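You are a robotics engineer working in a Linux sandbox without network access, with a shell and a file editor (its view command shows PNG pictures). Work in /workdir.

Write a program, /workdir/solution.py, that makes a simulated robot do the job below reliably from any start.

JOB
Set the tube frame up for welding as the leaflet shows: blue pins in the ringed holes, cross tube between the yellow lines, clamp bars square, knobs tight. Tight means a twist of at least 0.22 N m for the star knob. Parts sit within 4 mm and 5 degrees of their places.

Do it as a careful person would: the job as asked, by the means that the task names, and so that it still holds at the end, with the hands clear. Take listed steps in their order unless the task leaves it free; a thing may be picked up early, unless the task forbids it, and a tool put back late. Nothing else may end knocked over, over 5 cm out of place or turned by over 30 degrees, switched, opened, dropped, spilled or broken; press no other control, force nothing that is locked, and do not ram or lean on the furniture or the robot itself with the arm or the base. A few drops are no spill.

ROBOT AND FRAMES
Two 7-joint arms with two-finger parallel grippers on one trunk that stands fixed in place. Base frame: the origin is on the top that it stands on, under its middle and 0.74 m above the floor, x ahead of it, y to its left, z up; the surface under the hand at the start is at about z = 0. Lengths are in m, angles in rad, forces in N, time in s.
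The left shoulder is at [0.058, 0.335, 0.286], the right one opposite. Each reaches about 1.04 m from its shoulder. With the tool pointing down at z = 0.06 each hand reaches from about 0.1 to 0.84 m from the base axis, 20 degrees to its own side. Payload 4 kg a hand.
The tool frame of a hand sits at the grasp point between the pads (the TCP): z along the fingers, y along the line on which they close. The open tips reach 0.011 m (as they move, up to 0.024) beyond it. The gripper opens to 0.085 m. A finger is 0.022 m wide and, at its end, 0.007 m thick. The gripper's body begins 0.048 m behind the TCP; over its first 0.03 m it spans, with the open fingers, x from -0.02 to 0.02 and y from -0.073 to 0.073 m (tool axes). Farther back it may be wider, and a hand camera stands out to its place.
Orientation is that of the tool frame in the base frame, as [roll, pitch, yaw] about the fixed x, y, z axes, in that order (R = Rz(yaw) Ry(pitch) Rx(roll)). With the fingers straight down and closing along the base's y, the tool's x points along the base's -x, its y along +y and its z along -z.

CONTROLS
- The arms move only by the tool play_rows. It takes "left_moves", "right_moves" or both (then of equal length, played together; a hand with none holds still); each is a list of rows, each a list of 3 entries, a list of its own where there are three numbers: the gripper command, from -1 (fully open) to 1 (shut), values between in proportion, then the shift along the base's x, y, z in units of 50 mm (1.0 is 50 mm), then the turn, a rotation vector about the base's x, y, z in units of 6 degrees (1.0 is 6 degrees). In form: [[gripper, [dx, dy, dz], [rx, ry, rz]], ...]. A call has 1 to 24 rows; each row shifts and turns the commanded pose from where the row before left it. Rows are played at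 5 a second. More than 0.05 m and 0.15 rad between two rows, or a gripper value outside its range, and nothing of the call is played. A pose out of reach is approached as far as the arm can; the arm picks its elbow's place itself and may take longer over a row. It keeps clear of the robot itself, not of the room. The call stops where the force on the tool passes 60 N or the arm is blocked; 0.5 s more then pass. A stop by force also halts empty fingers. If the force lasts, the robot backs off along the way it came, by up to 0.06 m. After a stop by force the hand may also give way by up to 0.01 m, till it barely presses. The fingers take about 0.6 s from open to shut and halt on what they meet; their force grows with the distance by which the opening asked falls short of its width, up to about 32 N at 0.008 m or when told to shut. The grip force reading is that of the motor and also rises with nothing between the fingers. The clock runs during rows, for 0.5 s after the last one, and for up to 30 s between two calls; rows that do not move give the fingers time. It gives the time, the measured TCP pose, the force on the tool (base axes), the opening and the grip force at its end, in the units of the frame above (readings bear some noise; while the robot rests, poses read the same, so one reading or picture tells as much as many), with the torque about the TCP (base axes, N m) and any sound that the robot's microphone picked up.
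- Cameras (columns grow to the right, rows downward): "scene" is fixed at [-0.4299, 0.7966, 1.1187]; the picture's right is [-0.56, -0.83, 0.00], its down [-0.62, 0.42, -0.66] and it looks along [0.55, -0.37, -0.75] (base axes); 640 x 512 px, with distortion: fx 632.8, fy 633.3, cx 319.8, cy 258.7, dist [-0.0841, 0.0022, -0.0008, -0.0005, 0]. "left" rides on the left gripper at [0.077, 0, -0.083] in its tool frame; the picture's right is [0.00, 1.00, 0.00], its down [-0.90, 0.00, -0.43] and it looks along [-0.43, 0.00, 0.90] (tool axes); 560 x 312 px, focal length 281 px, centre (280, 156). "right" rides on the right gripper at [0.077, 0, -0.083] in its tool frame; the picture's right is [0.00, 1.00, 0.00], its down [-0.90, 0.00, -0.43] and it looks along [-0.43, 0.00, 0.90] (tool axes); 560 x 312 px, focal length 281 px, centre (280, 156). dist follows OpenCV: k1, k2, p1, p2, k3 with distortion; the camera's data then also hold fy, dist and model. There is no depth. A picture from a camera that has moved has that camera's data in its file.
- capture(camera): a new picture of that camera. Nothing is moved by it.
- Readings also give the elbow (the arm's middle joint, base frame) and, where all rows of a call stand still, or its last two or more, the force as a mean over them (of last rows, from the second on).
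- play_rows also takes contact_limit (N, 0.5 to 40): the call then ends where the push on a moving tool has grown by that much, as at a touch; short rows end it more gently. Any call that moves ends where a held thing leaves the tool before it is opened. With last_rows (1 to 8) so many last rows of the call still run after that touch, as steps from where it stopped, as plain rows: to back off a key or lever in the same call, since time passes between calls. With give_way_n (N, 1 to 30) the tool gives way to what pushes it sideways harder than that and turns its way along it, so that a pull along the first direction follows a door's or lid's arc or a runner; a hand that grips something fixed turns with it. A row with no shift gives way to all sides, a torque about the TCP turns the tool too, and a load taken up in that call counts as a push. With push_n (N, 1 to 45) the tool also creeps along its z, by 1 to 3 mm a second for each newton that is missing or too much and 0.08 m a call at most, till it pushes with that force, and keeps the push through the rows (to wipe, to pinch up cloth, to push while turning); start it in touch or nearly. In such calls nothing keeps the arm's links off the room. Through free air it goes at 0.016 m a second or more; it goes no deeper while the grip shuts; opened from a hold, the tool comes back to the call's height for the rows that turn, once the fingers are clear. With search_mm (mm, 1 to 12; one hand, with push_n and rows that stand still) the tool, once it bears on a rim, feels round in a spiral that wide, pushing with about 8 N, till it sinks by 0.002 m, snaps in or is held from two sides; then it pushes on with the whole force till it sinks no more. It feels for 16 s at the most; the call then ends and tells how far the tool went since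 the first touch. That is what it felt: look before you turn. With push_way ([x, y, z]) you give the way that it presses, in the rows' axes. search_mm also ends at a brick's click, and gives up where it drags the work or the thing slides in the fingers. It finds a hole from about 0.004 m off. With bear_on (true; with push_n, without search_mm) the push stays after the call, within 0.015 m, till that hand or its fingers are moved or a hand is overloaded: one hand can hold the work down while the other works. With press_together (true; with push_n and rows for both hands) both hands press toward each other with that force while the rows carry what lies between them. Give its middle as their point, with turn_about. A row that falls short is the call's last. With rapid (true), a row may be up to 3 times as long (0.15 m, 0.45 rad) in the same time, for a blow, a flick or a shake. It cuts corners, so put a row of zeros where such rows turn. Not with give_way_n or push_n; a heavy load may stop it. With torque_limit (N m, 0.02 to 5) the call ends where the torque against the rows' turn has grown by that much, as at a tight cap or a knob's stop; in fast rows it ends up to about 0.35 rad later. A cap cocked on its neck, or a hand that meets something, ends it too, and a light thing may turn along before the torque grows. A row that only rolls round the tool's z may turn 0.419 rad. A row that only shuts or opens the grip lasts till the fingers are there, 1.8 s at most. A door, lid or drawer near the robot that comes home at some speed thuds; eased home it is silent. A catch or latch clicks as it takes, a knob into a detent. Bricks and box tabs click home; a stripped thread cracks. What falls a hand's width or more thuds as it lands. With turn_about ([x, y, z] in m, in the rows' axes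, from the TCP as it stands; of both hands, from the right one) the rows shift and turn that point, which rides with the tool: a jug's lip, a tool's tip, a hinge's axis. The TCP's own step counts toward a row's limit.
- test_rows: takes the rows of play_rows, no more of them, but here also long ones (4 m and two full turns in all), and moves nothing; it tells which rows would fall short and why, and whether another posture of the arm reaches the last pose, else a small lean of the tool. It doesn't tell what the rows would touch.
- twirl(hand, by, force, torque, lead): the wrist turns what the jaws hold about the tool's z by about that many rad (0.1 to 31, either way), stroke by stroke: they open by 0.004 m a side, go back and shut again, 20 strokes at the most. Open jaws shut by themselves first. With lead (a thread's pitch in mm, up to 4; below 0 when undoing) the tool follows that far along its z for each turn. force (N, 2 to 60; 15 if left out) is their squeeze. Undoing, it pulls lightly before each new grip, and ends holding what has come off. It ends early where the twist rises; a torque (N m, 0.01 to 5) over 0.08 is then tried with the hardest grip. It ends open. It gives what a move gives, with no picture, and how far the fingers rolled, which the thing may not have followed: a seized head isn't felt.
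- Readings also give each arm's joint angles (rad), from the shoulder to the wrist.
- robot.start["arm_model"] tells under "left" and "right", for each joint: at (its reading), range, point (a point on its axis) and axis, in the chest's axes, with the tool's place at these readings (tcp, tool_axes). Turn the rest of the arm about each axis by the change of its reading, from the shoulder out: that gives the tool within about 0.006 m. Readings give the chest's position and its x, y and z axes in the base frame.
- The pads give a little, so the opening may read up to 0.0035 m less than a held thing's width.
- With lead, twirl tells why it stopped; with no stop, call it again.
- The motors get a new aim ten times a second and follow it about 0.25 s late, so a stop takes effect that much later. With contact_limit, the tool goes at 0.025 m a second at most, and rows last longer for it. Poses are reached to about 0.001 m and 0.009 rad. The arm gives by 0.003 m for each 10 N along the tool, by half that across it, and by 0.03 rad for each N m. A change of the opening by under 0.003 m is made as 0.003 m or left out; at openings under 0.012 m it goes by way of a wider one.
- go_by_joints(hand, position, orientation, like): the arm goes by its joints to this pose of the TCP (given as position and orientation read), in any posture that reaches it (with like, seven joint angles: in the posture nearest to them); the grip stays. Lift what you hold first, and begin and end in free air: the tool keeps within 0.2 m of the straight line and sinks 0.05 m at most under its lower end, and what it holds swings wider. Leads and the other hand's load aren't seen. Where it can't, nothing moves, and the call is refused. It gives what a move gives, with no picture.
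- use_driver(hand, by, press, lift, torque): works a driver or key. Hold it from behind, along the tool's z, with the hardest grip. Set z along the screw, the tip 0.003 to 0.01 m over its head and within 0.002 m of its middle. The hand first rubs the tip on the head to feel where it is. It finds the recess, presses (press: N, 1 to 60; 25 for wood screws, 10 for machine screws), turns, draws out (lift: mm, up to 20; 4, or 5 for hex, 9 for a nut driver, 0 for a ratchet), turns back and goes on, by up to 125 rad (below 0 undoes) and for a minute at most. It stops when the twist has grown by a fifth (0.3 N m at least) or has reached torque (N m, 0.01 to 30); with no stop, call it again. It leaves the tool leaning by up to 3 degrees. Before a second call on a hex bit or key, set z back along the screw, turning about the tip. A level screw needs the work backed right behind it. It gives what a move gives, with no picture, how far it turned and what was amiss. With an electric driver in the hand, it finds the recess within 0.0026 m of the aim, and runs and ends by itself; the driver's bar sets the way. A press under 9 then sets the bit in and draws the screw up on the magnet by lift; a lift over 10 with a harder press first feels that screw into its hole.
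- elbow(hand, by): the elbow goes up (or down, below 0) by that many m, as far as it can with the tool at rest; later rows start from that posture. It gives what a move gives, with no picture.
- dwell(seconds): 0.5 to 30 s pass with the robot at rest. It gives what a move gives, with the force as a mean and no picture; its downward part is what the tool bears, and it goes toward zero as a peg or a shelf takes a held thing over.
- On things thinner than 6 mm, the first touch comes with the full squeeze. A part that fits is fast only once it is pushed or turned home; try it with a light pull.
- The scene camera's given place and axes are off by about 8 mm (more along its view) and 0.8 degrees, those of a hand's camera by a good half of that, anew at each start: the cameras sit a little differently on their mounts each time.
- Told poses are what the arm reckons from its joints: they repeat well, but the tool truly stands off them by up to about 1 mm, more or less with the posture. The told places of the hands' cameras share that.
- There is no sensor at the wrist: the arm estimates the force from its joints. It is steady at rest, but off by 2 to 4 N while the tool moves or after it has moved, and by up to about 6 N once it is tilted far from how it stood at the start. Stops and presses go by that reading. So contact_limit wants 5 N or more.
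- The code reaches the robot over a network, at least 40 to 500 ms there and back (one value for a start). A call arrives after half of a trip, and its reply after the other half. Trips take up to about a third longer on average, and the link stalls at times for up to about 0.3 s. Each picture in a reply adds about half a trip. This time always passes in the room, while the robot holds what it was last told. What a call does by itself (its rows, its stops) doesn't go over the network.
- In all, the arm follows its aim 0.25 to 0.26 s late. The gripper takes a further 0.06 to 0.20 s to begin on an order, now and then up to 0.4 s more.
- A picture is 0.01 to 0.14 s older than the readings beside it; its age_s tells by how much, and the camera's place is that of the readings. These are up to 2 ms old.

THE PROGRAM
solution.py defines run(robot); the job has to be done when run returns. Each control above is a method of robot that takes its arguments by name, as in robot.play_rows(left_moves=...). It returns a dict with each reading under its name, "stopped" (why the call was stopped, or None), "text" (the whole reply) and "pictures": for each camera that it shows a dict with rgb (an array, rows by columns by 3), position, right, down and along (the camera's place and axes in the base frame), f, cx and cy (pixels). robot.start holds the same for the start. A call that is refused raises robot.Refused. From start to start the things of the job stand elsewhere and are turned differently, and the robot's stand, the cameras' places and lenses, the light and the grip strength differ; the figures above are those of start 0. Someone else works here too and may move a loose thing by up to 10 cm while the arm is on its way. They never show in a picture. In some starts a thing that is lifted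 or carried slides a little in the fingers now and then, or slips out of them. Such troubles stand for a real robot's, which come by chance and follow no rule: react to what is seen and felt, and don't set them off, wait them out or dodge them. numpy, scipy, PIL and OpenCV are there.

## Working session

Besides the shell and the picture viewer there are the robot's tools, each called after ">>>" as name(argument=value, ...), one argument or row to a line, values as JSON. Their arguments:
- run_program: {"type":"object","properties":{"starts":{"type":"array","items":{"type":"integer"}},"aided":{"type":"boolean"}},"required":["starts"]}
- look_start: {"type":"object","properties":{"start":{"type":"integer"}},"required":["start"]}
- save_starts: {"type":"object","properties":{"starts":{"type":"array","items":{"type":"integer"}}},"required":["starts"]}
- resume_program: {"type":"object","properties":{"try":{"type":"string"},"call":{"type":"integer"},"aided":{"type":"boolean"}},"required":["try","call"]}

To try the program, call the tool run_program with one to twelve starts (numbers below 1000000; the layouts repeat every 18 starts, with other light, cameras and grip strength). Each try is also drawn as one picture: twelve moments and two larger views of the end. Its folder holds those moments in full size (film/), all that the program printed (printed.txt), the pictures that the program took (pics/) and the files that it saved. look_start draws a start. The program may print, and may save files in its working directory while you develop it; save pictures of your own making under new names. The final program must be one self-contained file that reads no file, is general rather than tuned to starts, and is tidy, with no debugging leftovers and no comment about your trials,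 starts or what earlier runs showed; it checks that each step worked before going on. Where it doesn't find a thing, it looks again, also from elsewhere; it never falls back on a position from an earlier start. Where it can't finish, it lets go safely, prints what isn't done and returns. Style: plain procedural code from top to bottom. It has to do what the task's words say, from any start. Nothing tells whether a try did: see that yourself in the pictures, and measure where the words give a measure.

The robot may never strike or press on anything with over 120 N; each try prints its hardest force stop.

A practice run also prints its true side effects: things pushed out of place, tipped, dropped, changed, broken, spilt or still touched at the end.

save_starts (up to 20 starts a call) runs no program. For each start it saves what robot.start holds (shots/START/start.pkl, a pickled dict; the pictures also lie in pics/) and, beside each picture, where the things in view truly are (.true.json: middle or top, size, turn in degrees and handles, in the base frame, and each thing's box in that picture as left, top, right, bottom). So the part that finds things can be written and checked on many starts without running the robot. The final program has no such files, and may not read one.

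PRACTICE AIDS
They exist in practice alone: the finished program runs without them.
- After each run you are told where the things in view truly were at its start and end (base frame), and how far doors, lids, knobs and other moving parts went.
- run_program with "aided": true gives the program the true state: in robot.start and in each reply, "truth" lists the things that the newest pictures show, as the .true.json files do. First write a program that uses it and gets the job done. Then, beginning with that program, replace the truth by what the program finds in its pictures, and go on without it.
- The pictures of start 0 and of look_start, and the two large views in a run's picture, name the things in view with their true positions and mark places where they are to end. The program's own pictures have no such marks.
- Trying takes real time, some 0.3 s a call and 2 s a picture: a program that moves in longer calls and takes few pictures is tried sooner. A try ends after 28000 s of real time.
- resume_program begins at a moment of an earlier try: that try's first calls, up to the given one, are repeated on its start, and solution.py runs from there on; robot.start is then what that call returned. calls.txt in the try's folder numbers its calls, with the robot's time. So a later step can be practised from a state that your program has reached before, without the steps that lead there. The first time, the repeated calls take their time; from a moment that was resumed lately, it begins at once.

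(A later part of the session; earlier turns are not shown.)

```bash
cd /workdir && wc -l src/* && cat src/60_grip.py
```

```text
  145 src/10_head.py
  177 src/20_cam.py
  175 src/25_parts.py
  283 src/27_find.py
   78 src/30_arm.py
  283 src/40_plan.py
   72 src/45_view.py
   96 src/50_cal.py
  203 src/60_grip.py
  229 src/65_move.py
  274 src/70_job.py
 2015 total


# ---------------------------------------------------------------- choosing how to hold a part

def grips_for(kind):
    """The ways to hold a part: the tool's place and axes in the part's frame, the width held, and a cost."""
    faces = [(0, 0)] + {"pin": [(0, np.pi)], "knob": [(0, np.pi)], "cross tube": []}.get(kind, [(np.pi / 2, 0), (-np.pi / 2, 0)])
    yaws = {"pin": (0,), "knob": (np.pi / 2, -np.pi / 2, 0, np.pi)}.get(kind, (0, np.pi))
    leans = (0, 0.2, 0.4, 0.55) + ((0.8, 1.02, 1.15, 1.37, 1.56) if kind in ROUND else ())
    offsets = {"long tube": (0, 0.025, 0.05, 0.08), "short tube": (0, 0.03, 0.042), "cross tube": (0, 0.02, 0.05),
               "clamp bar": (0, 0.025, 0.05, 0.072)}.get(kind, (0,))
    above = {"pin": (0.004, 0.007), "knob": (0.007, 0.004), "clamp bar": (0.002,)}.get(kind, (0.004,))
    grips = []
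    for face, yaw, lean, offset, rise in itertools.product(faces, yaws, both_ways(leans), both_ways(offsets), above):
        frame, axes = turned([*face, 0]), axes_of([0, 0, 0, yaw, lean, 0])
        _, width, height = np.abs(HALF[kind] @ frame)
        if face[0]:
            rise = 0.011
        tips = rise - height + 0.011 * abs(np.sin(lean))
        ahead = max((rise / 2 - tips) * abs(np.tan(lean)), 0.009 - 0.011 * np.cos(lean))
        if kind == "knob":
            three_lobes = abs(np.sin(yaw)) > 0.5
            width, offset = 0.0213, frame[0, 0] * (0.0014 if three_lobes else 0.0045)
            if (three_lobes and abs(lean) > (0.3 if face[1] else 0.5)) or (face[1] and rise > 0.005):
                continue
            if not three_lobes and abs(lean) > 0.3:
                ahead = max(ahead, 0.009 * np.cos(lean))
        at = [offset, 0, tips] + ahead * np.sign(lean) * heading(yaw) - tip_length(2 * width) * axes[:, 2]
        near_end = HALF[kind][0] - offset * np.cos(yaw + np.pi)
        camera = at + axes @ [0.082, 0, -0.088]
        if kind in ROUND or camera[2] > 0.055 or abs(camera[0]) > HALF[kind][0] + 0.04:
            cost = (0.8 * min(abs(lean), 1.15) ** 2 + 6 * abs(offset) + 2 * (abs(offset) > 0.06) + 0.1 * (rise != above[0])
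                    + 0.3 * (kind == "knob") * abs(np.cos(yaw)) + 0.3 * (kind == "short tube" and near_end > 0.075))
            grips.append((frame @ at, frame @ axes, round(2 * width, 4), cost))
    for side, offset in itertools.product((-1, 1), (0, -0.005, 0.005)) if kind == "pin" else ():
        end_to_end = turned([side * np.pi / 2, 0, 0]) @ FINGERS_DOWN
        grips.append(([offset, 0, -0.008] + end_to_end[:, 2] * (0.005 - tip_length(0.038)), end_to_end, 0.038, 2.0))
    return SimpleNamespace(**dict(zip(("at", "axes", "width", "cost"), map(np.array, zip(*grips)))))


def both_ways(values):
    return sorted({side * value for value in values for side in (-1, 1)})


def alike_turns(kind, setting_down):
    """The turns about its own z that make no difference to a part."""
    count = {"pin": 16, "knob": 16 if setting_down else 5, "long tube": 1, "short tube": 1}.get(kind, 2)
    return np.array([spin(2 * np.pi * k / count) for k in range(count)])


def hold_costs(hand, part, lying, setting_down, play):
    """For each grip and alike turn: the tool's pose on a part, and what it costs (inf where it can't be had).

    lying is the known part that is meant, and so no obstacle; play is how much wider the jaws stand.
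    """
    grips, frames = W.grips[part.kind], part.axes @ alike_turns(part.kind, setting_down)
    at, axes = part.at + np.einsum("sij,gj->gsi", frames, grips.at), frames @ grips.axes[:, None]
    poses, costs = np.zeros(at.shape[:2] + (6,)), np.full(at.shape[:2], np.inf)
    blocks = obstacles(lying)
    blocks = blocks[[block_distances(part.at, other[None]) < 0.33 for other in blocks]]
    for width in np.unique(grips.width):
        some = (axes[..., 2, 2] < -0.35) & (np.abs(axes[..., 2, 1]) < 0.85) & (grips.width == width)[:, None]
        if not some.any():
            continue
        poses[some] = pose_of(at[some], axes[some])
        reach = np.full(some.shape, -1.0)
        reach[some] = np.minimum(ease(hand, poses[some]), ease(hand, raised(poses[some], HOVER)))
        some &= reach > 0.03
        if not some.any():
            continue
        low, over, high = (clearance(balls_at(raised(poses[some], rise), hand_balls(width + play)), blocks)
                           for rise in (0, 0.006, HOVER))
        cost = (3 * np.maximum(0.35 - reach[some], 0) + 120 * np.maximum(0.0075 - over, 0) + 20 * np.maximum(0.02 - high, 0)
                + 1.5 * (1 + axes[some][:, 2, 2]) + 3 * np.abs(axes[some][:, 2, 1]) + refused_cost(hand, poses[some]))
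        costs[some] = np.where((low > 0.001) & (high > 0.004), cost, np.inf)
    return poses, costs


def refused_cost(hand, poses):
    """A cost for being like a pose at which this arm has failed."""
    cost = np.zeros(len(poses))
    for pose in W.refused[hand]:
        apart = np.linalg.norm(wrist_of(hand, poses) - wrist_of(hand, pose), axis=1) / 0.07
        cost += 1.5 * np.exp(-apart ** 2 - (wrap(poses[:, 3] - pose[3]) / 0.8) ** 2)
    return cost


def on_edge(part):
    """Whether a tube or bar has rolled off the side that it belongs on."""
    return part.kind not in ROUND and abs(part.axes[2, 1]) > 0.5


def tipping(part):
    """Whether a tube or bar stands on a corner, so that it tips when it is let go."""
    return on_edge(part) and abs(part.axes[2, 1]) < 0.9


def release_play(target):
    return 0.004 if tipping(target) else RELEASE_PLAY


def best_move(hand, part, picks, target, screwed=False):
    """The cheapest way for this hand to take a part and set it down as the target; None if there is none."""
    grips, (pick_poses, pick_costs) = W.grips[part.kind], picks
    put_poses, put_costs = hold_costs(hand, target, part, True, release_play(target))
    if screwed:
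        put_costs[grips.axes[:, 2, 2] > -0.999] = np.inf
    roll = np.abs(twist_of(hand, pick_poses.reshape(-1, 6)).reshape(pick_costs.shape)[:, :, None]
                  - twist_of(hand, put_poses.reshape(-1, 6)).reshape(put_costs.shape)[:, None])
    total = grips.cost[:, None, None] + pick_costs[:, :, None] + put_costs[:, None] + 0.04 * roll
    grip, pick, put = np.unravel_index(np.argmin(total), total.shape)
    if np.isinf(total.min()):
        return None
    return SimpleNamespace(hand=hand, part=part, grip=grip, pick=pick_poses[grip, pick], put=put_poses[grip, put],
                           target=target, cost=total.min() + 0.1 * (hand != W.active))


def direct_moves(part, place, play):
    moves = [best_move(hand, part, hold_costs(hand, part, part, False, play), target_of(place, hand), place.kind == "knob")
             for hand in HANDS]
    return [move for move in moves if move]


def free_spots(part):
    """Free spots of the bench, the handiest first."""
    spots = on_plate([(u, v) for u in np.arange(-0.48, 0.49, 0.04) for v in np.arange(-0.32, 0.2, 0.04)]) * [1, 1, 0]
    room = clearance(np.pad(spots + 0.005 * UP, ((0, 0), (0, 1)))[:, None], things_on_bench(part))
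    chosen = []
    for k in np.argsort(np.linalg.norm(spots - on_plate((0, 0)), axis=1) - 1.5 * np.minimum(room, 0.09)):
        if room[k] > 0.05 and all(np.linalg.norm(spots[k] - spot) > 0.1 for spot in chosen):
            chosen.append(spots[k])
    return chosen[:8]


def things_on_bench(but):
    return np.array([other for other in obstacles(but) if other[5] > 0])


def rests_for(part):
    """How a part may be let go on the bench, and how it then lies, as turns from upright; the best first.

    A tube or bar that has rolled over can't be turned all the way back; it is let go where it tips the right way.
    """
    if part.kind in ROUND:
        tilts = (0, np.pi / 2, np.pi) if part.kind == "pin" else (0, KNOB_SLANT, np.pi / 2, np.pi)
        return [(turned([0, -tilt, 0]),) * 2 for tilt in tilts]
    rolls = np.array([(0, 0), (0.66, 0), (np.pi / 2, np.pi / 2)]) * np.sign(part.axes[2, 1])
    return [(turned([loosed, 0, 0]), turned([rest, 0, 0])) for loosed, rest in (rolls[1:] if on_edge(part) else rolls[:1])]


def detour_moves(part, place, play):
    """Moves to a free spot, where the part lies better and can be got at."""
    picks, moves = {hand: hold_costs(hand, part, part, False, play) for hand in HANDS}, []
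    hands = [hand for hand in HANDS if np.isfinite(picks[hand][1]).any()]
    for rank, turns in enumerate(rests_for(part) if hands else ()):
        yaws = [0] if part.kind in ROUND and abs(turns[0][2, 2]) > 0.99 else W.plate[2] + np.arange(8) * np.pi / 4
        for spot, yaw in itertools.product(free_spots(part), yaws):
            loosed, rest = (new_part(part.kind, spot, spin(yaw) @ turn) for turn in turns)
            for pose in (loosed, rest):
                pose.at[2] = 0.004 * tipping(pose) - corners_of(pose)[:, 2].min()
            if clearance(part_balls(rest), things_on_bench(part)) > 0.02:
                first = [move for move in (best_move(hand, part, picks[hand], loosed) for hand in hands) if move]
                onward = [move.cost for move in direct_moves(rest, place, PICK_PLAY)] if first else []
                for move in first:
                    move.cost += rank + min(onward, default=4.0 if rest.axes[2, 2] > part.axes[2, 2] + 0.3 else 10.0)
                moves += first
            if sum(move.cost < 10.0 for move in moves) > 8:
                return moves
    return moves


def has_way(move):
    """Whether there is a clear way to the part, and with it to its target."""
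    hand, grips = move.hand, W.grips[move.part.kind]
    over_pick, over_put, width = raised(move.pick, HOVER), raised(move.put, HOVER), grips.width[move.grip]
    laden_balls = laden(width, as_held(move.part.kind, move.grip))
    if way_between(hand, pose_now(hand), over_pick, hand_balls(width + move.play), obstacles()) is None:
        W.refused[hand].append(move.pick)
    elif way_between(hand, over_pick, over_put, laden_balls, obstacles(move.part)) is None:
        W.refused[hand] += [move.pick, move.put]
    else:
        return True
    return False


def as_held(kind, grip):
    """A part in the tool's frame, in this grip."""
    at, axes = W.grips[kind].at[grip], W.grips[kind].axes[grip]
    return new_part(kind, -at @ axes, axes.T)


def choose_move(parts, place, ways=(direct_moves, detour_moves), plays=(PICK_PLAY, 0.008)):
    """A move that takes one of the parts to the place, or else nearer to that."""
    for moves_for, play in itertools.product(ways, plays):
        for _ in range(6):
            moves = [move for part in parts for move in moves_for(part, place, play)]
            if not moves:
                break
            move = min(moves, key=lambda move: move.cost)
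            move.play, move.place = play, place if moves_for is direct_moves else None
            if has_way(move):
                return move
    raise Trouble("no way was found to move the %s" % place.kind)
```

```bash
cd /workdir && cat src/70_job.py
```

```text
# ---------------------------------------------------------------- the job

def job_places():
    """The parts' places on the jig, in the leaflet's order."""
    def place(kind, uv, height, yaw=0.0, aside=(0.0, 0.0)):
        return SimpleNamespace(kind=kind, uv=uv, height=height, yaw=yaw, aside=np.append(aside, 0), part=None, tries=0)

    return ([place("pin", ring, 0.011) for ring in RINGS]
            + [place("long tube", (0, side * 0.0775), 0.01, np.pi * (side < 0), (0, -side * 0.0025)) for side in (1, -1)]
            + [place("short tube", (side * 0.1275, 0), 0.01, -side * np.pi / 2) for side in (1, -1)]
            + [place("cross tube", (0, 0), 0.01, np.pi / 2)]
            + [place("clamp bar", stud, 0.025, np.pi / 2) for stud in STUDS]
            + [place("knob", stud, 0.042) for stud in STUDS])


def target_of(place, hand):
    plate = W.plate_for[hand]
    return new_part(place.kind, on_plate(place.uv, place.height, plate), spin(plate[2] + place.yaw))


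def loose(kind):
    return [part for part in known(kind) if not any(place.part is part for place in W.places)]


def close_views(hand, points, count, avoid=()):
    """Views of points from close by, each from another side."""
    views = list(avoid)
    for _ in range(count):
        view, _ = go_and_look(hand, points, 0.21, np.zeros(len(points)), views)
        if view is not None:
            views.append(view)
    return views[len(avoid):]


def examine(part):
    """Work out afresh how a part lies from two close views; it is forgotten if they don't show it."""
    for hand in sorted(HANDS, key=lambda hand: hand != W.active):
        take_over(hand)
        views = close_views(hand, spine_of(part), 2)
        if len(views) == 2:
            break
    forget(part)
    first, seen = len(W.parts), measured(part, views)
    if seen.quality < 0.9 or seen.shown < 0.8:
        find_parts(views, part.kind, fallen=True)
    if seen.quality > 0.7 and all(other.quality < seen.quality for other in W.parts[first:] if other.kind == part.kind):
        W.parts[first:] = [seen]
    for other in W.parts[first:]:
        other.sure = len(other.views) == len(views) and np.linalg.norm(other.at - part.at) < 0.1
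    if not any(same_part(part, other) for other in W.parts[first:]):
        W.ruled_out.append(part)
        mislaid(part)
    for view in views:
        update_map(view)


def around(point, radius):
    points = np.array([(x, y, 0) for x in np.linspace(-1, 1, 7) for y in np.linspace(-1, 1, 7) if np.hypot(x, y) < 1.1])
    return points * radius + [point[0], point[1], 0.025]


def all_found(kind):
    return sum(part.sure for part in known(kind)) == COUNT[kind]


def jig_views():
    return [registered(view) for view in scan(W.active, on_plate(HOLES, 0.02), 0.24)]


def clear_jig():
    """Look for a knob that has fallen onto the jig, and take it off; one that is on a stud stays there."""
    spot = odd_spot(review())
    views = [] if spot is None else [registered(view) for view in close_views(W.active, around(spot, 0.03), 3)]
    spot = odd_spot(views)
    if spot is None:
        return
    for place in W.places[-2:]:
        seen = seated(place, views)
        if place.part is None and seen.quality > 0.75 and np.linalg.norm((seen.at - spot)[:2]) < 0.03:
            seen.sure = True
            return W.parts.append(seen)
    fish_out(spot)


def search(kind):
    """Look for missing parts: round where one was last, then on their side of the bench, then everywhere."""
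    if kind == "knob" and kind in W.last_seen and over_plate(W.last_seen[kind], 0.07):
        clear_jig()
    own = "left" if kind in TUBES else "right"
    areas = [(W.active, around(W.last_seen[kind], radius), nearest)
             for radius, nearest in ((0.11, 0.27), (0.24, 0.34)) if kind in W.last_seen]
    areas += [(own, bench_points(*SIDE[own]), 0.3)]
    areas += [(hand, bench_points(*span, -0.4, 0.42), 0.33) for hand, span in (("right", (-0.2, 0.7)), ("left", (-0.7, 0.3)))]
    W.ruled_out = []
    for hand, points, nearest in () if all_found(kind) else areas:
        views = []
        for fallen in (False, True):
            take_over(hand)
            views += scan(hand, points, nearest, views)
            for _ in range(4):
                find_parts(views, kind, fallen)
                doubtful = [part for part in loose(kind) if not part.sure]
                if all_found(kind):
                    return
                if not doubtful:
                    break
                for part in doubtful:
                    examine(part)
    W.last_seen[kind] = on_plate((0, 0))


def misplacement(part, target):
    """How far a part is off: along, across and up (m), and its turn (rad)."""
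    axis = 2 if part.kind in ROUND else 1
    facing = part.axes[:, axis] @ target.axes[:, axis]
    turn = np.arccos(min(1.0, facing if part.kind in ROUND + MITRED else abs(facing)))
    return np.abs(np.append((part.at - target.at) @ target.axes, turn))


def allowance(place):
    """How far off a part may be. The long tubes have to be exact for the short ones to go in between."""
    open_ends = any(other.kind == "short tube" and other.part is None for other in W.places)
    if place.kind == "long tube" and open_ends and place.tries < 5:
        return np.array([0.0007, 0.0012, 0.0025, 0.012])
    return np.array([0.003, 0.0025, 0.003, 0.04])


def seated(place, views):
    """The part that the views show in or right by a place, with how well they show it."""
    target = target_of(place, W.active)
    return max((fitted(new_part(place.kind, target.at, spin(turn) @ target.axes), views, SEATED)
                for turn in (np.arange(5) * 0.25 if place.kind == "knob" else [0.0])), key=quality)


def check_place(place, part, views):
    """Look at a part that should be in its place, from more sides if need be, and note whether it is."""
    target, limit = target_of(place, W.active), allowance(place)
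    exact, own = limit[0] < 0.001, []
    while True:
        seen = seated(place, own if exact else views + own)
        clear = seen.quality > (0.78 if exact else 0.6) and seen.shown > (0.85 if exact else 0.2)
        good = clear and (misplacement(seen, target) < limit).all()
        more = [] if good or (clear and own) or len(own) > 1 else close_views(W.active, spine_of(target), 1, own)
        if not more:
            break
        own += map(registered, more)
    part.sure, part.quality, part.shown = seen.quality > 0.78 or good, seen.quality, seen.shown
    if part.sure:
        part.at, part.axes, part.views = seen.at, seen.axes, seen.views
    place.part = part if good else None


def clamped(place):
    """Whether a tight knob holds the part of this place, so that it is not to be touched."""
    knobs = [other for other in W.places if other.kind == "knob" and other.part is not None]
    return any(place.kind in MITRED or np.allclose(place.uv, knob.uv) for knob in knobs)


def review(everything=False):
    """Make sure that what has been placed is still in place; returns the views of the jig."""
    views = jig_views()
    for place in [place for place in W.places if place.part is not None and (everything or not clamped(place))]:
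        check_place(place, place.part, views)
    W.in_doubt = False
    return views


def nearly_placed(part, place):
    height = RIM["knob"] + 0.002 if part.kind == "knob" else 0.003
    reach = 0.004 if part.kind in ROUND else 0.015
    return part.kind == place.kind and (misplacement(part, target_of(place, W.active)) < (reach, reach, height, 0.25)).all()


def fill(place):
    """Do the next thing toward filling a place."""
    kind = place.kind
    doubtful = [part for part in W.parts if not part.sure and (part.kind == kind or over_plate(part.at, 0.03))]
    if doubtful:
        return examine(doubtful[0])
    if not all_found(kind) and not (kind in W.sought and loose(kind)):
        search(kind)
        W.sought.add(kind)
        if not loose(kind):
            raise Trouble("no %s was found" % kind)
        return
    if W.in_doubt:
        review()
        return
    strays = [part for other in COUNT for part in loose(other) if over_plate(part.at, 0.03) and part.at[2] > 0.035
              and not any(nearly_placed(part, spot) for spot in W.places)]
    there = [part for part in loose(kind) if nearly_placed(part, place)]
    if strays and (there or strays[0].kind != kind):
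        carry(choose_move(strays[:1], next(spot for spot in W.places if spot.kind == strays[0].kind), (detour_moves,)))
        W.in_doubt = True
    elif there and kind != "knob" and (misplacement(there[0], target_of(place, W.active)) < allowance(place)).all():
        place.part = there[0]
    else:
        spare = [part for part in loose(kind) if not any(nearly_placed(part, spot) for spot in W.places)]
        move = choose_move(there or [part for part in strays if part.kind == kind] or spare or loose(kind), place)
        part = adjust(move) if there and move.place else carry(move)
        W.in_doubt = bool(strays)
        if move.place:
            place.tries += 1
            check_place(place, part, [registered(look(move.hand))])


def recover(hand):
    """Get a hand free after trouble: what it still holds is put back, and it is lifted clear."""
    if W.held[hand] is not None:
        W.in_doubt |= bool(over_plate(pose_now(hand)[:3], 0.12))
        try:
            heed(hand, W.now["stopped"] if "left the tool" in (W.now["stopped"] or "") else None)
            if W.came_from is not None:
                must_shift(hand, raised(pose_now(hand), max(0.14 - pose_now(hand)[2], 0.0)))
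                set_down(hand, *W.came_from)
        except Trouble:
            set_free(hand)
    if W.held[hand] is not None or W.grip[hand] > 0.9:
        set_free(hand)
    shift(hand, raised(pose_now(hand), max(0.14 - pose_now(hand)[2], 0.0)))


def attempt(step, *arguments):
    """Do a step and tell whether it went through; after trouble the hand is got free."""
    try:
        step(*arguments)
        return True
    except (Trouble, W.robot.Refused) as trouble:
        print("Trouble: %s." % trouble)
    recover(W.active)
    return False


def survey(hand):
    """Calibrate a hand's camera, and find the parts on its side of the bench."""
    take_over(hand)
    first = [] if W.plate_for else [find_plate()]
    views = calibrate(hand)
    if W.leaflet is None:
        W.leaflet = find_leaflet(views + [corrected(view) for view in first])
    for view in views:
        update_map(view)
    views = views[:1] + scan(hand, bench_points(*SIDE[hand]))
    for kind in ("long tube",) if hand == "left" else ("pin", "clamp bar", "knob"):
        find_parts(views, kind)


def set_up():
    """Fill the places in their order, and look the jig over before each clamping step."""
    troubles, reviewed = 0, set()
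    for _ in range(150):
        place = next((place for place in W.places if place.part is None), None)
        if place is None or troubles > 10 or place.tries > 12:
            return
        if place.kind in ("clamp bar", "knob") and place.kind not in reviewed:
            reviewed.add(place.kind)
            W.in_doubt = True
        if not attempt(fill, place):
            troubles += 1 if loose(place.kind) else 2
        elif place.part is not None:
            troubles = 0


def run(robot):
    begin(robot)
    if all(any(attempt(survey, hand) for _ in range(3)) for hand in ("right", "left")):
        set_up()
        attempt(review, True)
    attempt(park, W.active)
    for place in W.places:
        if place.part is None:
            print("Not done: the %s at (%.3f, %.3f) on the jig." % (place.kind, *place.uv))
```

```bash
cd /workdir && cat src/65_move.py
```

```text
# ---------------------------------------------------------------- picking up and setting down

def settle(hand, goal):
    """Shift to a pose, and again while the hand stays off it."""
    for gain in (1.0, 1.0, 0.6, 0.6, 0.6):
        miss = difference(goal, pose_now(hand))
        if np.linalg.norm(miss[:2]) < 0.0004 and abs(miss[2]) < 0.001 and np.abs(miss[3:]).max() < 0.008:
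            return
        must_shift(hand, pose_now(hand) + gain * miss, 0.015)


def feel_to(hand, goal, step, force):
    """Move gently toward a pose till something is felt; returns how far off the hand is then."""
    for _ in range(3):
        before = pose_now(hand)
        stop = shift(hand, goal, step, contact_limit=force)
        heed(hand, stop if stop and "as much as was asked" not in stop else None)
        if not stop or np.linalg.norm((pose_now(hand) - before)[:3]) < 0.0015:
            break
    return np.linalg.norm((goal - pose_now(hand))[:3])


def pose_to_hold(part, held, near):
    """The tool pose closest to near at which the held part would lie as this one does."""
    turns = alike_turns(part.kind, False)
    if part.kind == "pin" or (part.kind == "knob" and not part.views):
        turns = np.array([spin(np.radians(k)) for k in range(360)])
    axes = part.axes @ turns @ held.axes.T
    axes = axes[np.argmax(np.einsum("nij,ij->n", axes, axes_of(near)))]
    return pose_of(part.at - axes @ held.at, axes)


def held_in_room(hand):
    pose, held = pose_now(hand), W.held[hand]
    return new_part(held.kind, pose[:3] + axes_of(pose) @ held.at, axes_of(pose) @ held.axes)


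def set_held(hand, part):
    pose = pose_now(hand)
    W.held[hand] = new_part(part.kind, (part.at - pose[:3]) @ axes_of(pose), axes_of(pose).T @ part.axes)


def look_again(hand, part):
    """Measure a part once more from right above it, since someone may have moved it."""
    view = look(hand)
    seen = fitted(part, [view], FLAT)
    change = seen.at - part.at
    if seen.quality < 0.6 or np.linalg.norm(change) > 0.005:
        for other in loose(part.kind):
            there = fitted(other, [view], FLAT)
            if other is not part and there.shown > 0.8 and there.quality < 0.5:
                mislaid(other)
        mislaid(part)
        find_parts([view], part.kind)
        for other in loose(part.kind):
            other.sure &= not any(other_view is view for other_view in other.views)
        raise Trouble("the %s is no longer where it was" % part.kind)
    if part.kind == "long tube":
        change -= part.axes[:, 0] * (change @ part.axes[:, 0])
    part.at, part.axes = part.at + change, seen.axes
    update_map(view)


def take_hold(move):
    """Go to a part and shut the jaws on it."""
    hand, part = move.hand, move.part
    held, width = as_held(part.kind, move.grip), W.grips[part.kind].width[move.grip]
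    take_over(hand)
    set_jaws(hand, width + move.play)
    try:
        travel(hand, raised(move.pick, HOVER))
        look_again(hand, part)
        pose = pose_to_hold(part, held, move.pick)
        if not can_follow(hand, line(pose_now(hand), pose, 0.02)):
            raise OutOfReach("the %s hand can't get down to the %s" % (hand, part.kind))
    except OutOfReach:
        W.refused[hand].append(move.pick)
        raise
    settle(hand, raised(pose, corners_of(part)[:, 2].max() - pose[2] + tip_length(width) + 0.006))
    part.sure = False
    if feel_to(hand, pose, 0.005, 12) > 0.003:
        W.refused[hand].append(move.pick)
        raise Trouble("the fingers met something beside the %s" % part.kind)
    set_jaws(hand, 0.0)
    if abs(opening(hand) - width) > 0.0035:
        W.refused[hand].append(move.pick)
        raise Trouble("the %s was not gripped" % part.kind)
    forget(part)
    set_held(hand, part)
    W.held[hand].at[1], W.held[hand].axes = held.at[1], held.axes
    W.came_from = (held_in_room(hand), pose_now(hand))


def lift(hand, step=0.02):
    must_shift(hand, raised(pose_now(hand), HOVER), step)


def let_go(hand):
    """Open the jaws a little and draw the hand clear; returns the part as it was left."""
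    part, fingers = held_in_room(hand), axes_of(pose_now(hand))[:, 2]
    W.held[hand] = None
    W.parts.append(part)
    set_jaws(hand, opening(hand) + release_play(part))
    if tipping(part):
        must_shift(hand, moved(pose_now(hand), -0.03 * unit(fingers * [1, 1, 0]) + 0.001 * UP), 0.004)
    lift(hand)
    return part


def measure_in_hand(hand):
    """Find how the held part sits between the fingers; if not about as it was gripped, it has slid or swung."""
    view, part, axes = look(hand), held_in_room(hand), axes_of(pose_now(hand))
    seen = fitted(part, [view], AS_GRIPPED, frame=axes)
    slid = np.linalg.norm(seen.at - part.at) > 0.003
    if slid or seen.quality < 0.6:
        shifts = (0, -0.006, 0.006)[:1 if part.kind == "long tube" else 3]
        guesses = [new_part(part.kind, part.at + axes @ (x, 0, z), turned(swung * axes[:, 1]) @ part.axes)
                   for x, z, swung in itertools.product(shifts, (0, 0.006), (0, -0.2, 0.2))]
        other = max((fitted(guess, [view], SLID, frame=axes) for guess in guesses), key=quality)
        seen = other if other.quality > max(seen.quality + (0.05 if slid else 0.3), 0.85) else seen
    if seen.quality > 0.6:
        set_held(hand, seen)


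def lower(hand, goal, rim):
    """Lower the held part onto its seat, feeling round for that if the part lands on a rim this high."""
    feel_to(hand, raised(goal, -0.003), 0.002, 10)
    if pose_now(hand)[2] > goal[2] + 0.003 and rim:
        play(hand, [still_row(hand)] * 3, push_n=14, search_mm=5, push_way=[0, 0, -1])
        feel_to(hand, raised(pose_now(hand), goal[2] - 0.003 - pose_now(hand)[2]), 0.002, 10)
        if pose_now(hand)[2] > goal[2] + 0.4 * rim:
            raise Trouble("the %s would not go down into its place" % W.held[hand].kind)


def screw_on(hand):
    """Turn the held knob, which is on its stud, till it is tight."""
    for _ in range(7):
        stop = note(W.robot.twirl(hand=hand, by=15, lead=KNOB_PITCH, torque=KNOB_TORQUE))["stopped"]
        if stop:
            break
    W.grip[hand] = 1 - opening(hand) / 0.0425
    if "torque asked" not in (stop or ""):
        let_go(hand)
        raise Trouble("the knob did not come tight: %s" % stop)


def set_down(hand, target, near, place=None):
    """Carry the held part to a target, lower it till it rests, and let go; returns it as it was left."""
    aside = np.zeros(3) if place is None else spin(W.plate[2]) @ place.aside
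    rim = RIM[target.kind] if over_plate(target.at) or in_pin_block(target) else 0.0
    try:
        travel(hand, raised(near, HOVER))
        measure_in_hand(hand)
        goal = pose_to_hold(target, W.held[hand], near)
        if not can_follow(hand, line(pose_now(hand), goal, 0.02)):
            raise OutOfReach("the %s hand can't get down with the %s" % (hand, target.kind))
    except OutOfReach:
        W.refused[hand].append(near)
        raise
    settle(hand, raised(moved(goal, aside), max(rim + 0.006, 0.012)))
    if place is not None and place.kind == "knob":
        lower(hand, raised(goal, KNOB_THREAD), rim - KNOB_THREAD)
        screw_on(hand)
    else:
        lower(hand, raised(moved(goal, aside), -0.003 * tipping(target)), rim)
    if aside.any():
        slide_to(hand, moved(goal, -0.3 * aside))
    return let_go(hand)


def slide_to(hand, goal):
    """Slide the held part on its seat to a pose, or till it meets something."""
    goal = raised(goal, pose_now(hand)[2] - goal[2])
    for gain in (1.0, 0.8, 0.6):
        miss = difference(goal, pose_now(hand))
        along = abs(miss[:3] @ held_in_room(hand).axes[:, 0])
        if gain == 1.0 or along > 0.0003 or abs(miss[3]) > 0.012:
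            feel_to(hand, pose_now(hand) + gain * miss, 0.001, 12)


def carry(move):
    take_hold(move)
    lift(move.hand, 0.012)
    return set_down(move.hand, move.target, move.put, move.place)


def adjust(move):
    """Put right a part that is nearly in its place, without lifting it."""
    hand = move.hand
    take_hold(move)
    if move.part.kind == "knob":
        screw_on(hand)
    else:
        goal = pose_to_hold(move.target, W.held[hand], pose_now(hand))
        slide_to(hand, moved(goal, -0.3 * spin(W.plate[2]) @ move.place.aside))
    return let_go(hand)


def set_free(hand):
    """Lower whatever is still between the fingers onto what is under it, and open them."""
    if W.held[hand] is not None:
        part, W.held[hand] = held_in_room(hand), None
        mislaid(part)
        if opening(hand) > 0.006:
            shift(hand, raised(pose_now(hand), -part.at[2]), 0.004, contact_limit=8)
    set_jaws(hand, max(opening(hand) + RELEASE_PLAY, 0.04))


def fish_out(spot):
    """Take a knob that lies somehow at this spot of the jig, and leave it on the bench where it shows well."""
    offsets = sorted(itertools.product((0, -0.01, 0.01), (0, -0.01, 0.01), (0, 0.008, 0.016, 0.024, 0.032)), key=np.linalg.norm)
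    guesses = (new_part("knob", spot * [1, 1, 0] + (PLATE_TOP + 0.012) * UP + spin(W.plate[2]) @ offset, spin(W.plate[2]))
               for offset in offsets)
    guess = next((guess for guess in guesses if hold_costs(W.active, guess, guess, False, WIDE_PLAY)[1].min() < 2), None)
    move = choose_move([guess] if guess else [], W.places[-1], (detour_moves,), (WIDE_PLAY,))
    hand = move.hand
    take_over(hand)
    W.refused[hand].append(move.pick)
    set_jaws(hand, W.grips["knob"].width[move.grip] + WIDE_PLAY)
    travel(hand, raised(move.pick, HOVER))
    feel_to(hand, move.pick, 0.004, 8)
    set_jaws(hand, 0.0)
    W.in_doubt, W.held[hand], W.came_from = True, as_held("knob", move.grip), None
    lift(hand, 0.012)
    travel(hand, raised(move.put, HOVER))
    set_free(hand)
    lift(hand)
```

```bash
cd /workdir && cat src/10_head.py src/25_parts.py
```

```text
"""Set a tube frame up for welding: stop pins, tubes, cross tube, clamp bars, star knobs.

The hand cameras are first calibrated on the holes of the jig plate. Each part is then found in
their pictures, picked up, measured in the fingers, put in its place and checked there.
"""
import itertools
from types import SimpleNamespace

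import cv2
import numpy as np
from scipy import ndimage
from scipy.optimize import least_squares
from scipy.spatial.transform import Rotation

# The jig, in its own frame: u along the long side, v away from the robot.
PLATE_TOP = 0.036
PLATE_HALF = (0.175, 0.125)
HOLES = np.array([(0.05 * i, 0.05 * j) for i in range(-3, 4) for j in range(-2, 3)])
RINGS = np.array([(-0.15, 0), (-0.1, 0.1), (-0.1, -0.1), (0.1, 0.1), (0.1, -0.1), (0.15, 0)])
STUDS = np.array([(-0.075, 0.0), (0.075, 0.0)])
STUD_HEIGHT = 0.046

# Half sizes of the parts (of a pin, its head). A mitred tube's long side is toward its +y.
HALF = {"pin": (0.0125, 0.0125, 0.011), "long tube": (0.1365, 0.01, 0.01),
        "short tube": (0.0865, 0.01, 0.01), "cross tube": (0.066, 0.01, 0.01),
        "clamp bar": (0.086, 0.014, 0.005), "knob": (0.0225, 0.0225, 0.012)}
COUNT = {"pin": 6, "long tube": 2, "short tube": 2, "cross tube": 1, "clamp bar": 2, "knob": 2}
TUBES = ("long tube", "short tube", "cross tube")
MITRED = TUBES[:2]
ROUND = ("pin", "knob")
TONE = {"pin": "blue", "clamp bar": "red", "knob": "dark", **{kind: "pale" for kind in TUBES}}
KNOB_GROUND = -2.6  # the darkest tone against which a knob's outline shows
KNOB_SLANT = 0.925  # the tilt of a knob that rests on its hub and two lobes
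PIN_BLOCK_TOP = 0.022
CLUTTER_TOP = 0.055

# How far a part's pose may be off in a fit: three shifts, three turns.
FLAT = (0.01, 0.01, 0, 0, 0, 0.3)
FREE = (0.01, 0.01, 0.01, 0.2, 0.2, 0.3)
SEATED = (0.01, 0.01, 0.0003, 0.002, 0.002, 0.2)
AS_GRIPPED = (0.005, 0.0005, 0.0002, 0.005, 0.005, 0.005)
SLID = (0.005, 0.0005, 0.003, 0.005, 0.08, 0.005)

# Handling: how far above its seat a part can meet a rim, and the jaws' play round a part.
RIM = {"pin": 0.016, "long tube": 0.022, "short tube": 0.022, "cross tube": 0.02, "clamp bar": 0.026, "knob": 0.016}
HOVER = 0.07
PICK_PLAY, RELEASE_PLAY, WIDE_PLAY = 0.016, 0.012, 0.03

# The knobs: pitch (mm), twist to tighten to (N m), and how far above its seat a knob meets the thread.
KNOB_PITCH, KNOB_TORQUE, KNOB_THREAD = 1.25, 0.3, 0.009

# The robot.
HANDS = ("left", "right")
SIDE = {"left": (-0.6, -0.19), "right": (0.19, 0.6)}
CAMERA_AT = np.array([0.077, 0.0, -0.083])
CAMERA_AXES = np.array([[0, 1, 0], [-0.9025, 0, -0.4307], [-0.4307, 0, 0.9025]]).T
MAST = np.array([(0.03, 0.0), (-0.09, 0.0)])
UPPER_ARM, FOREARM, WRIST_BACK = 0.4208, 0.3143, 0.3095
FINGERS_DOWN = np.diag([-1.0, 1.0, -1.0])
UP = np.array([0.0, 0.0, 1.0])

# The map of the bench top.
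CELL = 0.004
MAP_CORNER = np.array([-0.5, -0.9])
MAP_POINTS = np.stack(np.meshgrid(np.arange(440) * CELL + MAP_CORNER[0], np.arange(520) * CELL + MAP_CORNER[1],
                                  [0.0]), axis=-1)[:, :, 0]

# What is known of the robot and the bench as the job goes on.
W = SimpleNamespace()


class Trouble(Exception):
    """A step did not go as planned."""


class OutOfReach(Trouble):
    """The arm has no way to a pose."""


# ---------------------------------------------------------------- geometry

def wrap(angle):
    return (angle + np.pi) % (2 * np.pi) - np.pi


def unit(vectors):
    return vectors / np.maximum(np.linalg.norm(vectors, axis=-1, keepdims=True), 1e-12)


def heading(angle):
    return np.array([np.cos(angle), np.sin(angle), 0.0])


def bearing(vector):
    return np.arctan2(vector[1], vector[0])


def spin(angle):
    c, s = np.cos(angle), np.sin(angle)
    return np.array([[c, -s, 0], [s, c, 0], [0, 0, 1.0]])


def turned(vector):
    return Rotation.from_rotvec(vector).as_matrix()


def axes_of(poses):
    """Tool axes of poses (x, y, z, yaw, lean, roll).

    With no lean or roll the fingers point down and the camera is behind them as seen along yaw.
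    """
    return Rotation.from_euler("xyz", np.asarray(poses)[..., [5, 4, 3]] * [1, -1, 1]).as_matrix() @ FINGERS_DOWN


def pose_of(at, axes):
    angles = Rotation.from_matrix(axes @ FINGERS_DOWN).as_euler("xyz")
    return np.concatenate([at, angles[..., ::-1] * [1, -1, 1]], axis=-1)


def moved(pose, by):
    return pose + np.concatenate([by, np.zeros(3)])


def raised(pose, by):
    return moved(pose, by * UP)


def circle(radius, z=0.0, count=24):
    angles = np.arange(count) * 2 * np.pi / count
    return np.stack([radius * np.cos(angles), radius * np.sin(angles), np.full(count, z)], axis=1)


def on_plate(uv, height=0.0, plate=None):
    """Base-frame points for jig coordinates."""
    x, y, yaw = W.plate if plate is None else plate
    return np.array([x, y, PLATE_TOP + height]) + np.asarray(uv, float)[..., :2] @ spin(yaw)[:, :2].T


def to_plate(points):
    return (np.asarray(points)[..., :2] - W.plate[:2]) @ spin(W.plate[2])[:2, :2]


def over_plate(points, margin=0.0):
    return (np.abs(to_plate(points)) < np.add(PLATE_HALF, margin)).all(axis=-1)



# ---------------------------------------------------------------- the parts' shapes

def new_part(kind, at, axes):
    return SimpleNamespace(kind=kind, at=np.array(at, float), axes=np.array(axes, float), quality=0.0, shown=0.0,
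                           views=[], sure=False)


def rings(*sizes, at=(0.0, 0.0, 0.0), count=20):
    return np.vstack([circle(radius, z, count) for radius, z in sizes]) + at


def bar_corners(kind):
    length, width, height = HALF[kind]
    cut = 2 * width if kind in MITRED else 0.0
    return np.array([(x * (length - cut * (y < 0)), y * width, z * height)
                     for z in (1, -1) for x, y in ((1, 1), (-1, 1), (-1, -1), (1, -1))])


# Each part as convex pieces.
PIECES = {kind: [bar_corners(kind)] for kind in TUBES + ("clamp bar",)}
PIECES["pin"] = [rings((0.0125, -0.011), (0.0125, 0.009), (0.0105, 0.011)), rings((0.008, -0.011), (0.008, -0.0255), (0.0065, -0.027))]
PIECES["knob"] = [rings((0.0115, -0.012), (0.0115, 0.012))] + [
    rings((0.0072, -0.001), (0.008, 0.0003), (0.008, 0.0107), (0.0072, 0.012), at=at, count=14) for at in circle(0.0145, count=5)]


def corners_of(part, piece=None):
    return part.at + (np.vstack(PIECES[part.kind]) if piece is None else piece) @ part.axes.T


def spine_of(part):
    return part.at + np.linspace(-1, 1, 9)[:, None] * HALF[part.kind][0] * part.axes[:, 0]


def is_upright(part):
    return part.axes[2, 2] > 0.97


def in_pin_block(part):
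    return part.kind == "pin" and is_upright(part) and abs(part.at[2] - 0.011 - PIN_BLOCK_TOP) < 0.003


def on_stud(part):
    studs = on_plate(STUDS)[:, :2]
    return np.linalg.norm(studs - part.at[:2], axis=1).min() < 0.012 and part.at[2] < PLATE_TOP + STUD_HEIGHT + 0.01


def top_face(part):
    """The corners, in order, of the side of a tube or bar that faces up most."""
    corners = PIECES[part.kind][0]
    k = 1 + np.argmax(np.abs(part.axes[2, 1:]))
    face = corners[corners[:, k] * part.axes[2, k] > 0]
    return face[np.argsort(np.arctan2(face[:, 3 - k] / HALF[part.kind][3 - k], face[:, 0]))]


def showing(part, view):
    """The pieces whose outlines can be seen, each with its tone, the nearest first. Of a shiny tube that is the top alone."""
    if part.kind in TUBES:
        return [(top_face(part), "pale")]
    facing = unit(view.at - part.at) @ part.axes[:, 2]
    if part.kind == "pin":
        head, shank = zip(PIECES["pin"], ("blue", "any"))
        return [head] if is_upright(part) else [head, shank] if facing > -0.05 else [shank, head]
    pieces = [(piece, TONE[part.kind]) for piece in PIECES[part.kind]]
    if part.kind == "clamp bar" and is_upright(part) and not on_stud(part):
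        return [(circle(0.0044, 0.005, 16), "black")] + pieces
    if part.kind == "knob" and abs(facing) > 0.45:
        return [(circle(0.004, 0.0115 * np.sign(facing), 28), "black")] + pieces
    return pieces


def hull_of(pixels):
    """The convex outline of pixels: the numbers of its corners and the outward normals of its sides."""
    order = cv2.convexHull(pixels.astype(np.float32), returnPoints=False)[:, 0]
    sides = pixels[np.roll(order, -1)] - pixels[order]
    return order, unit(sides[:, ::-1] * [1, -1])


def outside_by(corners, pixels):
    """How far pixels are outside the convex outline of corners."""
    order, normals = hull_of(corners)
    return (pixels @ normals.T - np.sum(corners[order] * normals, axis=1)).max(axis=-1)


def hiders(part, view):
    """The other known parts close to this one in the picture, as (pixels of their corners, top)."""
    own, near = project(view, corners_of(part)), []
    for other in W.parts:
        corners = corners_of(other)
        pixels = project(view, corners)
        if not same_part(part, other) and (pixels.min(axis=0) < own.max(axis=0) + 8).all() and (
                pixels.max(axis=0) > own.min(axis=0) - 8).all():
            near.append((pixels, corners[:, 2].max()))
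    return near


def same_part(part, other):
    return part.kind == other.kind and np.linalg.norm(part.at - other.at) < 0.016


def outline(part, view, hidden_by):
    """Samples along a part's outline in a view: points, pixels, outward normals, tones, and which ones show."""
    pieces = [(corners_of(part, piece), tone) for piece, tone in showing(part, view)]
    drawn = [project(view, corners) for corners, _ in pieces]
    samples = []
    for k, (corners, tone) in enumerate(pieces):
        order, normals = hull_of(drawn[k])
        after = np.roll(order, -1)
        counts = np.interp(np.linalg.norm(drawn[k][after] - drawn[k][order], axis=1), (2.5, 35, 400, 1200), (1, 14, 14, 60)).astype(int)
        side = np.repeat(np.arange(len(order)), counts)
        share = (np.arange(len(side)) - (np.cumsum(counts) - counts)[side] + 1) / (counts[side] + 1)
        points = corners[order][side] + share[:, None] * (corners[after] - corners[order])[side]
        pixels = project(view, points)
        free = np.ones(len(points), bool)
        for j, (_, other_tone) in enumerate(pieces):
            if j < k or (j > k and other_tone == tone):
                free &= outside_by(drawn[j], pixels) > 0.7
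        samples.append((points[free], pixels[free], normals[side][free], np.full(free.sum(), tone)))
    points, pixels, normals, tones = (np.concatenate(column) for column in zip(*samples))
    shown = in_view(view, pixels + 2 * normals) & unhidden(view.at[None], points)[0]
    if part.kind == "knob" and part.at[2] > PLATE_TOP + 0.025:
        shown &= (tones == "black") | (sample(view.tones["dark"], pixels + 4 * normals) < KNOB_GROUND)
    for corners, top in hidden_by:
        shown &= (points[:, 2] > top + 0.003) | (outside_by(corners, pixels) > 2.5)
    return points, pixels, normals, tones, shown


def outline_misses(part, view, hidden_by, reach):
    """For the outline's samples that show: how the pose moves them, how far off the picture's edge is,
    and how clear that edge is; also the share of the outline that shows. A pin's shiny shank doesn't pull."""
    points, pixels, normals, tones, shown = outline(part, view, hidden_by)
    points, pixels, normals, tones = points[shown], pixels[shown], normals[shown], tones[shown]
    local = (points - view.at) @ view.axes
    pixel_size = np.linalg.norm(part.at - view.at) / view.f
    miss, clear = np.zeros((2, len(points)))
    for tone in set(tones):
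        some = tones == tone
        found, slope = steepest(view.tones[tone], pixels[some], -normals[some],
                                1 if tone == "any" else np.ceil(max(2, reach / pixel_size)))
        miss[some], clear[some] = np.sum((found - pixels[some]) * normals[some], axis=1), np.clip(slope / 0.08 - 0.2, 0, 1)
    push = np.column_stack([normals, -np.sum(normals * local[:, :2], axis=1) / local[:, 2]]) @ view.axes.T
    push *= (view.f / local[:, 2])[:, None]
    weight = (tones != "any") / (0.6 + 0.001 / pixel_size)
    return np.hstack([push, np.cross(points - part.at, push)]) * weight[:, None], miss * weight, clear, shown.mean()


def shows(view, points):
    return in_view(view, project(view, points)) & unhidden(view.at[None], points)[0]


def fitted(part, views, freedom, reaches=(0.006, 0.003, 0.002), frame=np.eye(3)):
    """A copy of the part, moved to match its outline in the views.

    freedom tells how far it may be off: three shifts and three turns, along the axes of frame.
    """
    part, total = new_part(part.kind, part.at, part.axes), np.zeros(6)
    views = [view for view in views if shows(view, spine_of(part)).any()]
    hidden = [hiders(part, view) for view in views]
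    stiffness, both = np.diag(1 / np.square(np.maximum(freedom, 1e-7))), np.kron(np.eye(2), frame)
    for reach in (*reaches, 0.002) if views else ():
        rows, misses, clears, shares = zip(*[outline_misses(part, view, hidden_by, reach)
                                             for view, hidden_by in zip(views, hidden)])
        rows, misses, clears, step = np.vstack(rows) @ both, np.concatenate(misses), np.concatenate(clears), np.zeros(6)
        for scale in (reach / 0.001, reach / 0.002, 0.6, 0.6):
            weight = clears / (1 + ((misses - rows @ step) / scale) ** 2) ** 2
            step = np.linalg.solve(rows.T * weight @ rows + stiffness, rows.T * weight @ misses - stiffness @ total)
        total += step
        part.at, part.axes = part.at + frame @ step[:3], turned(frame @ step[3:]) @ part.axes
        part.quality = np.sum(clears * (np.abs(misses - rows @ step) < 1)) / max(len(misses), 12)
        part.shown, part.views = max(shares), views
    if views and part.kind == "pin" and is_upright(part):
        top = corners_of(part, circle(0.005, 0.011))
        part.quality *= max(np.mean(sample(view.tones["blue"], project(view, top)) > 0.35) for view in views)
    return part
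```

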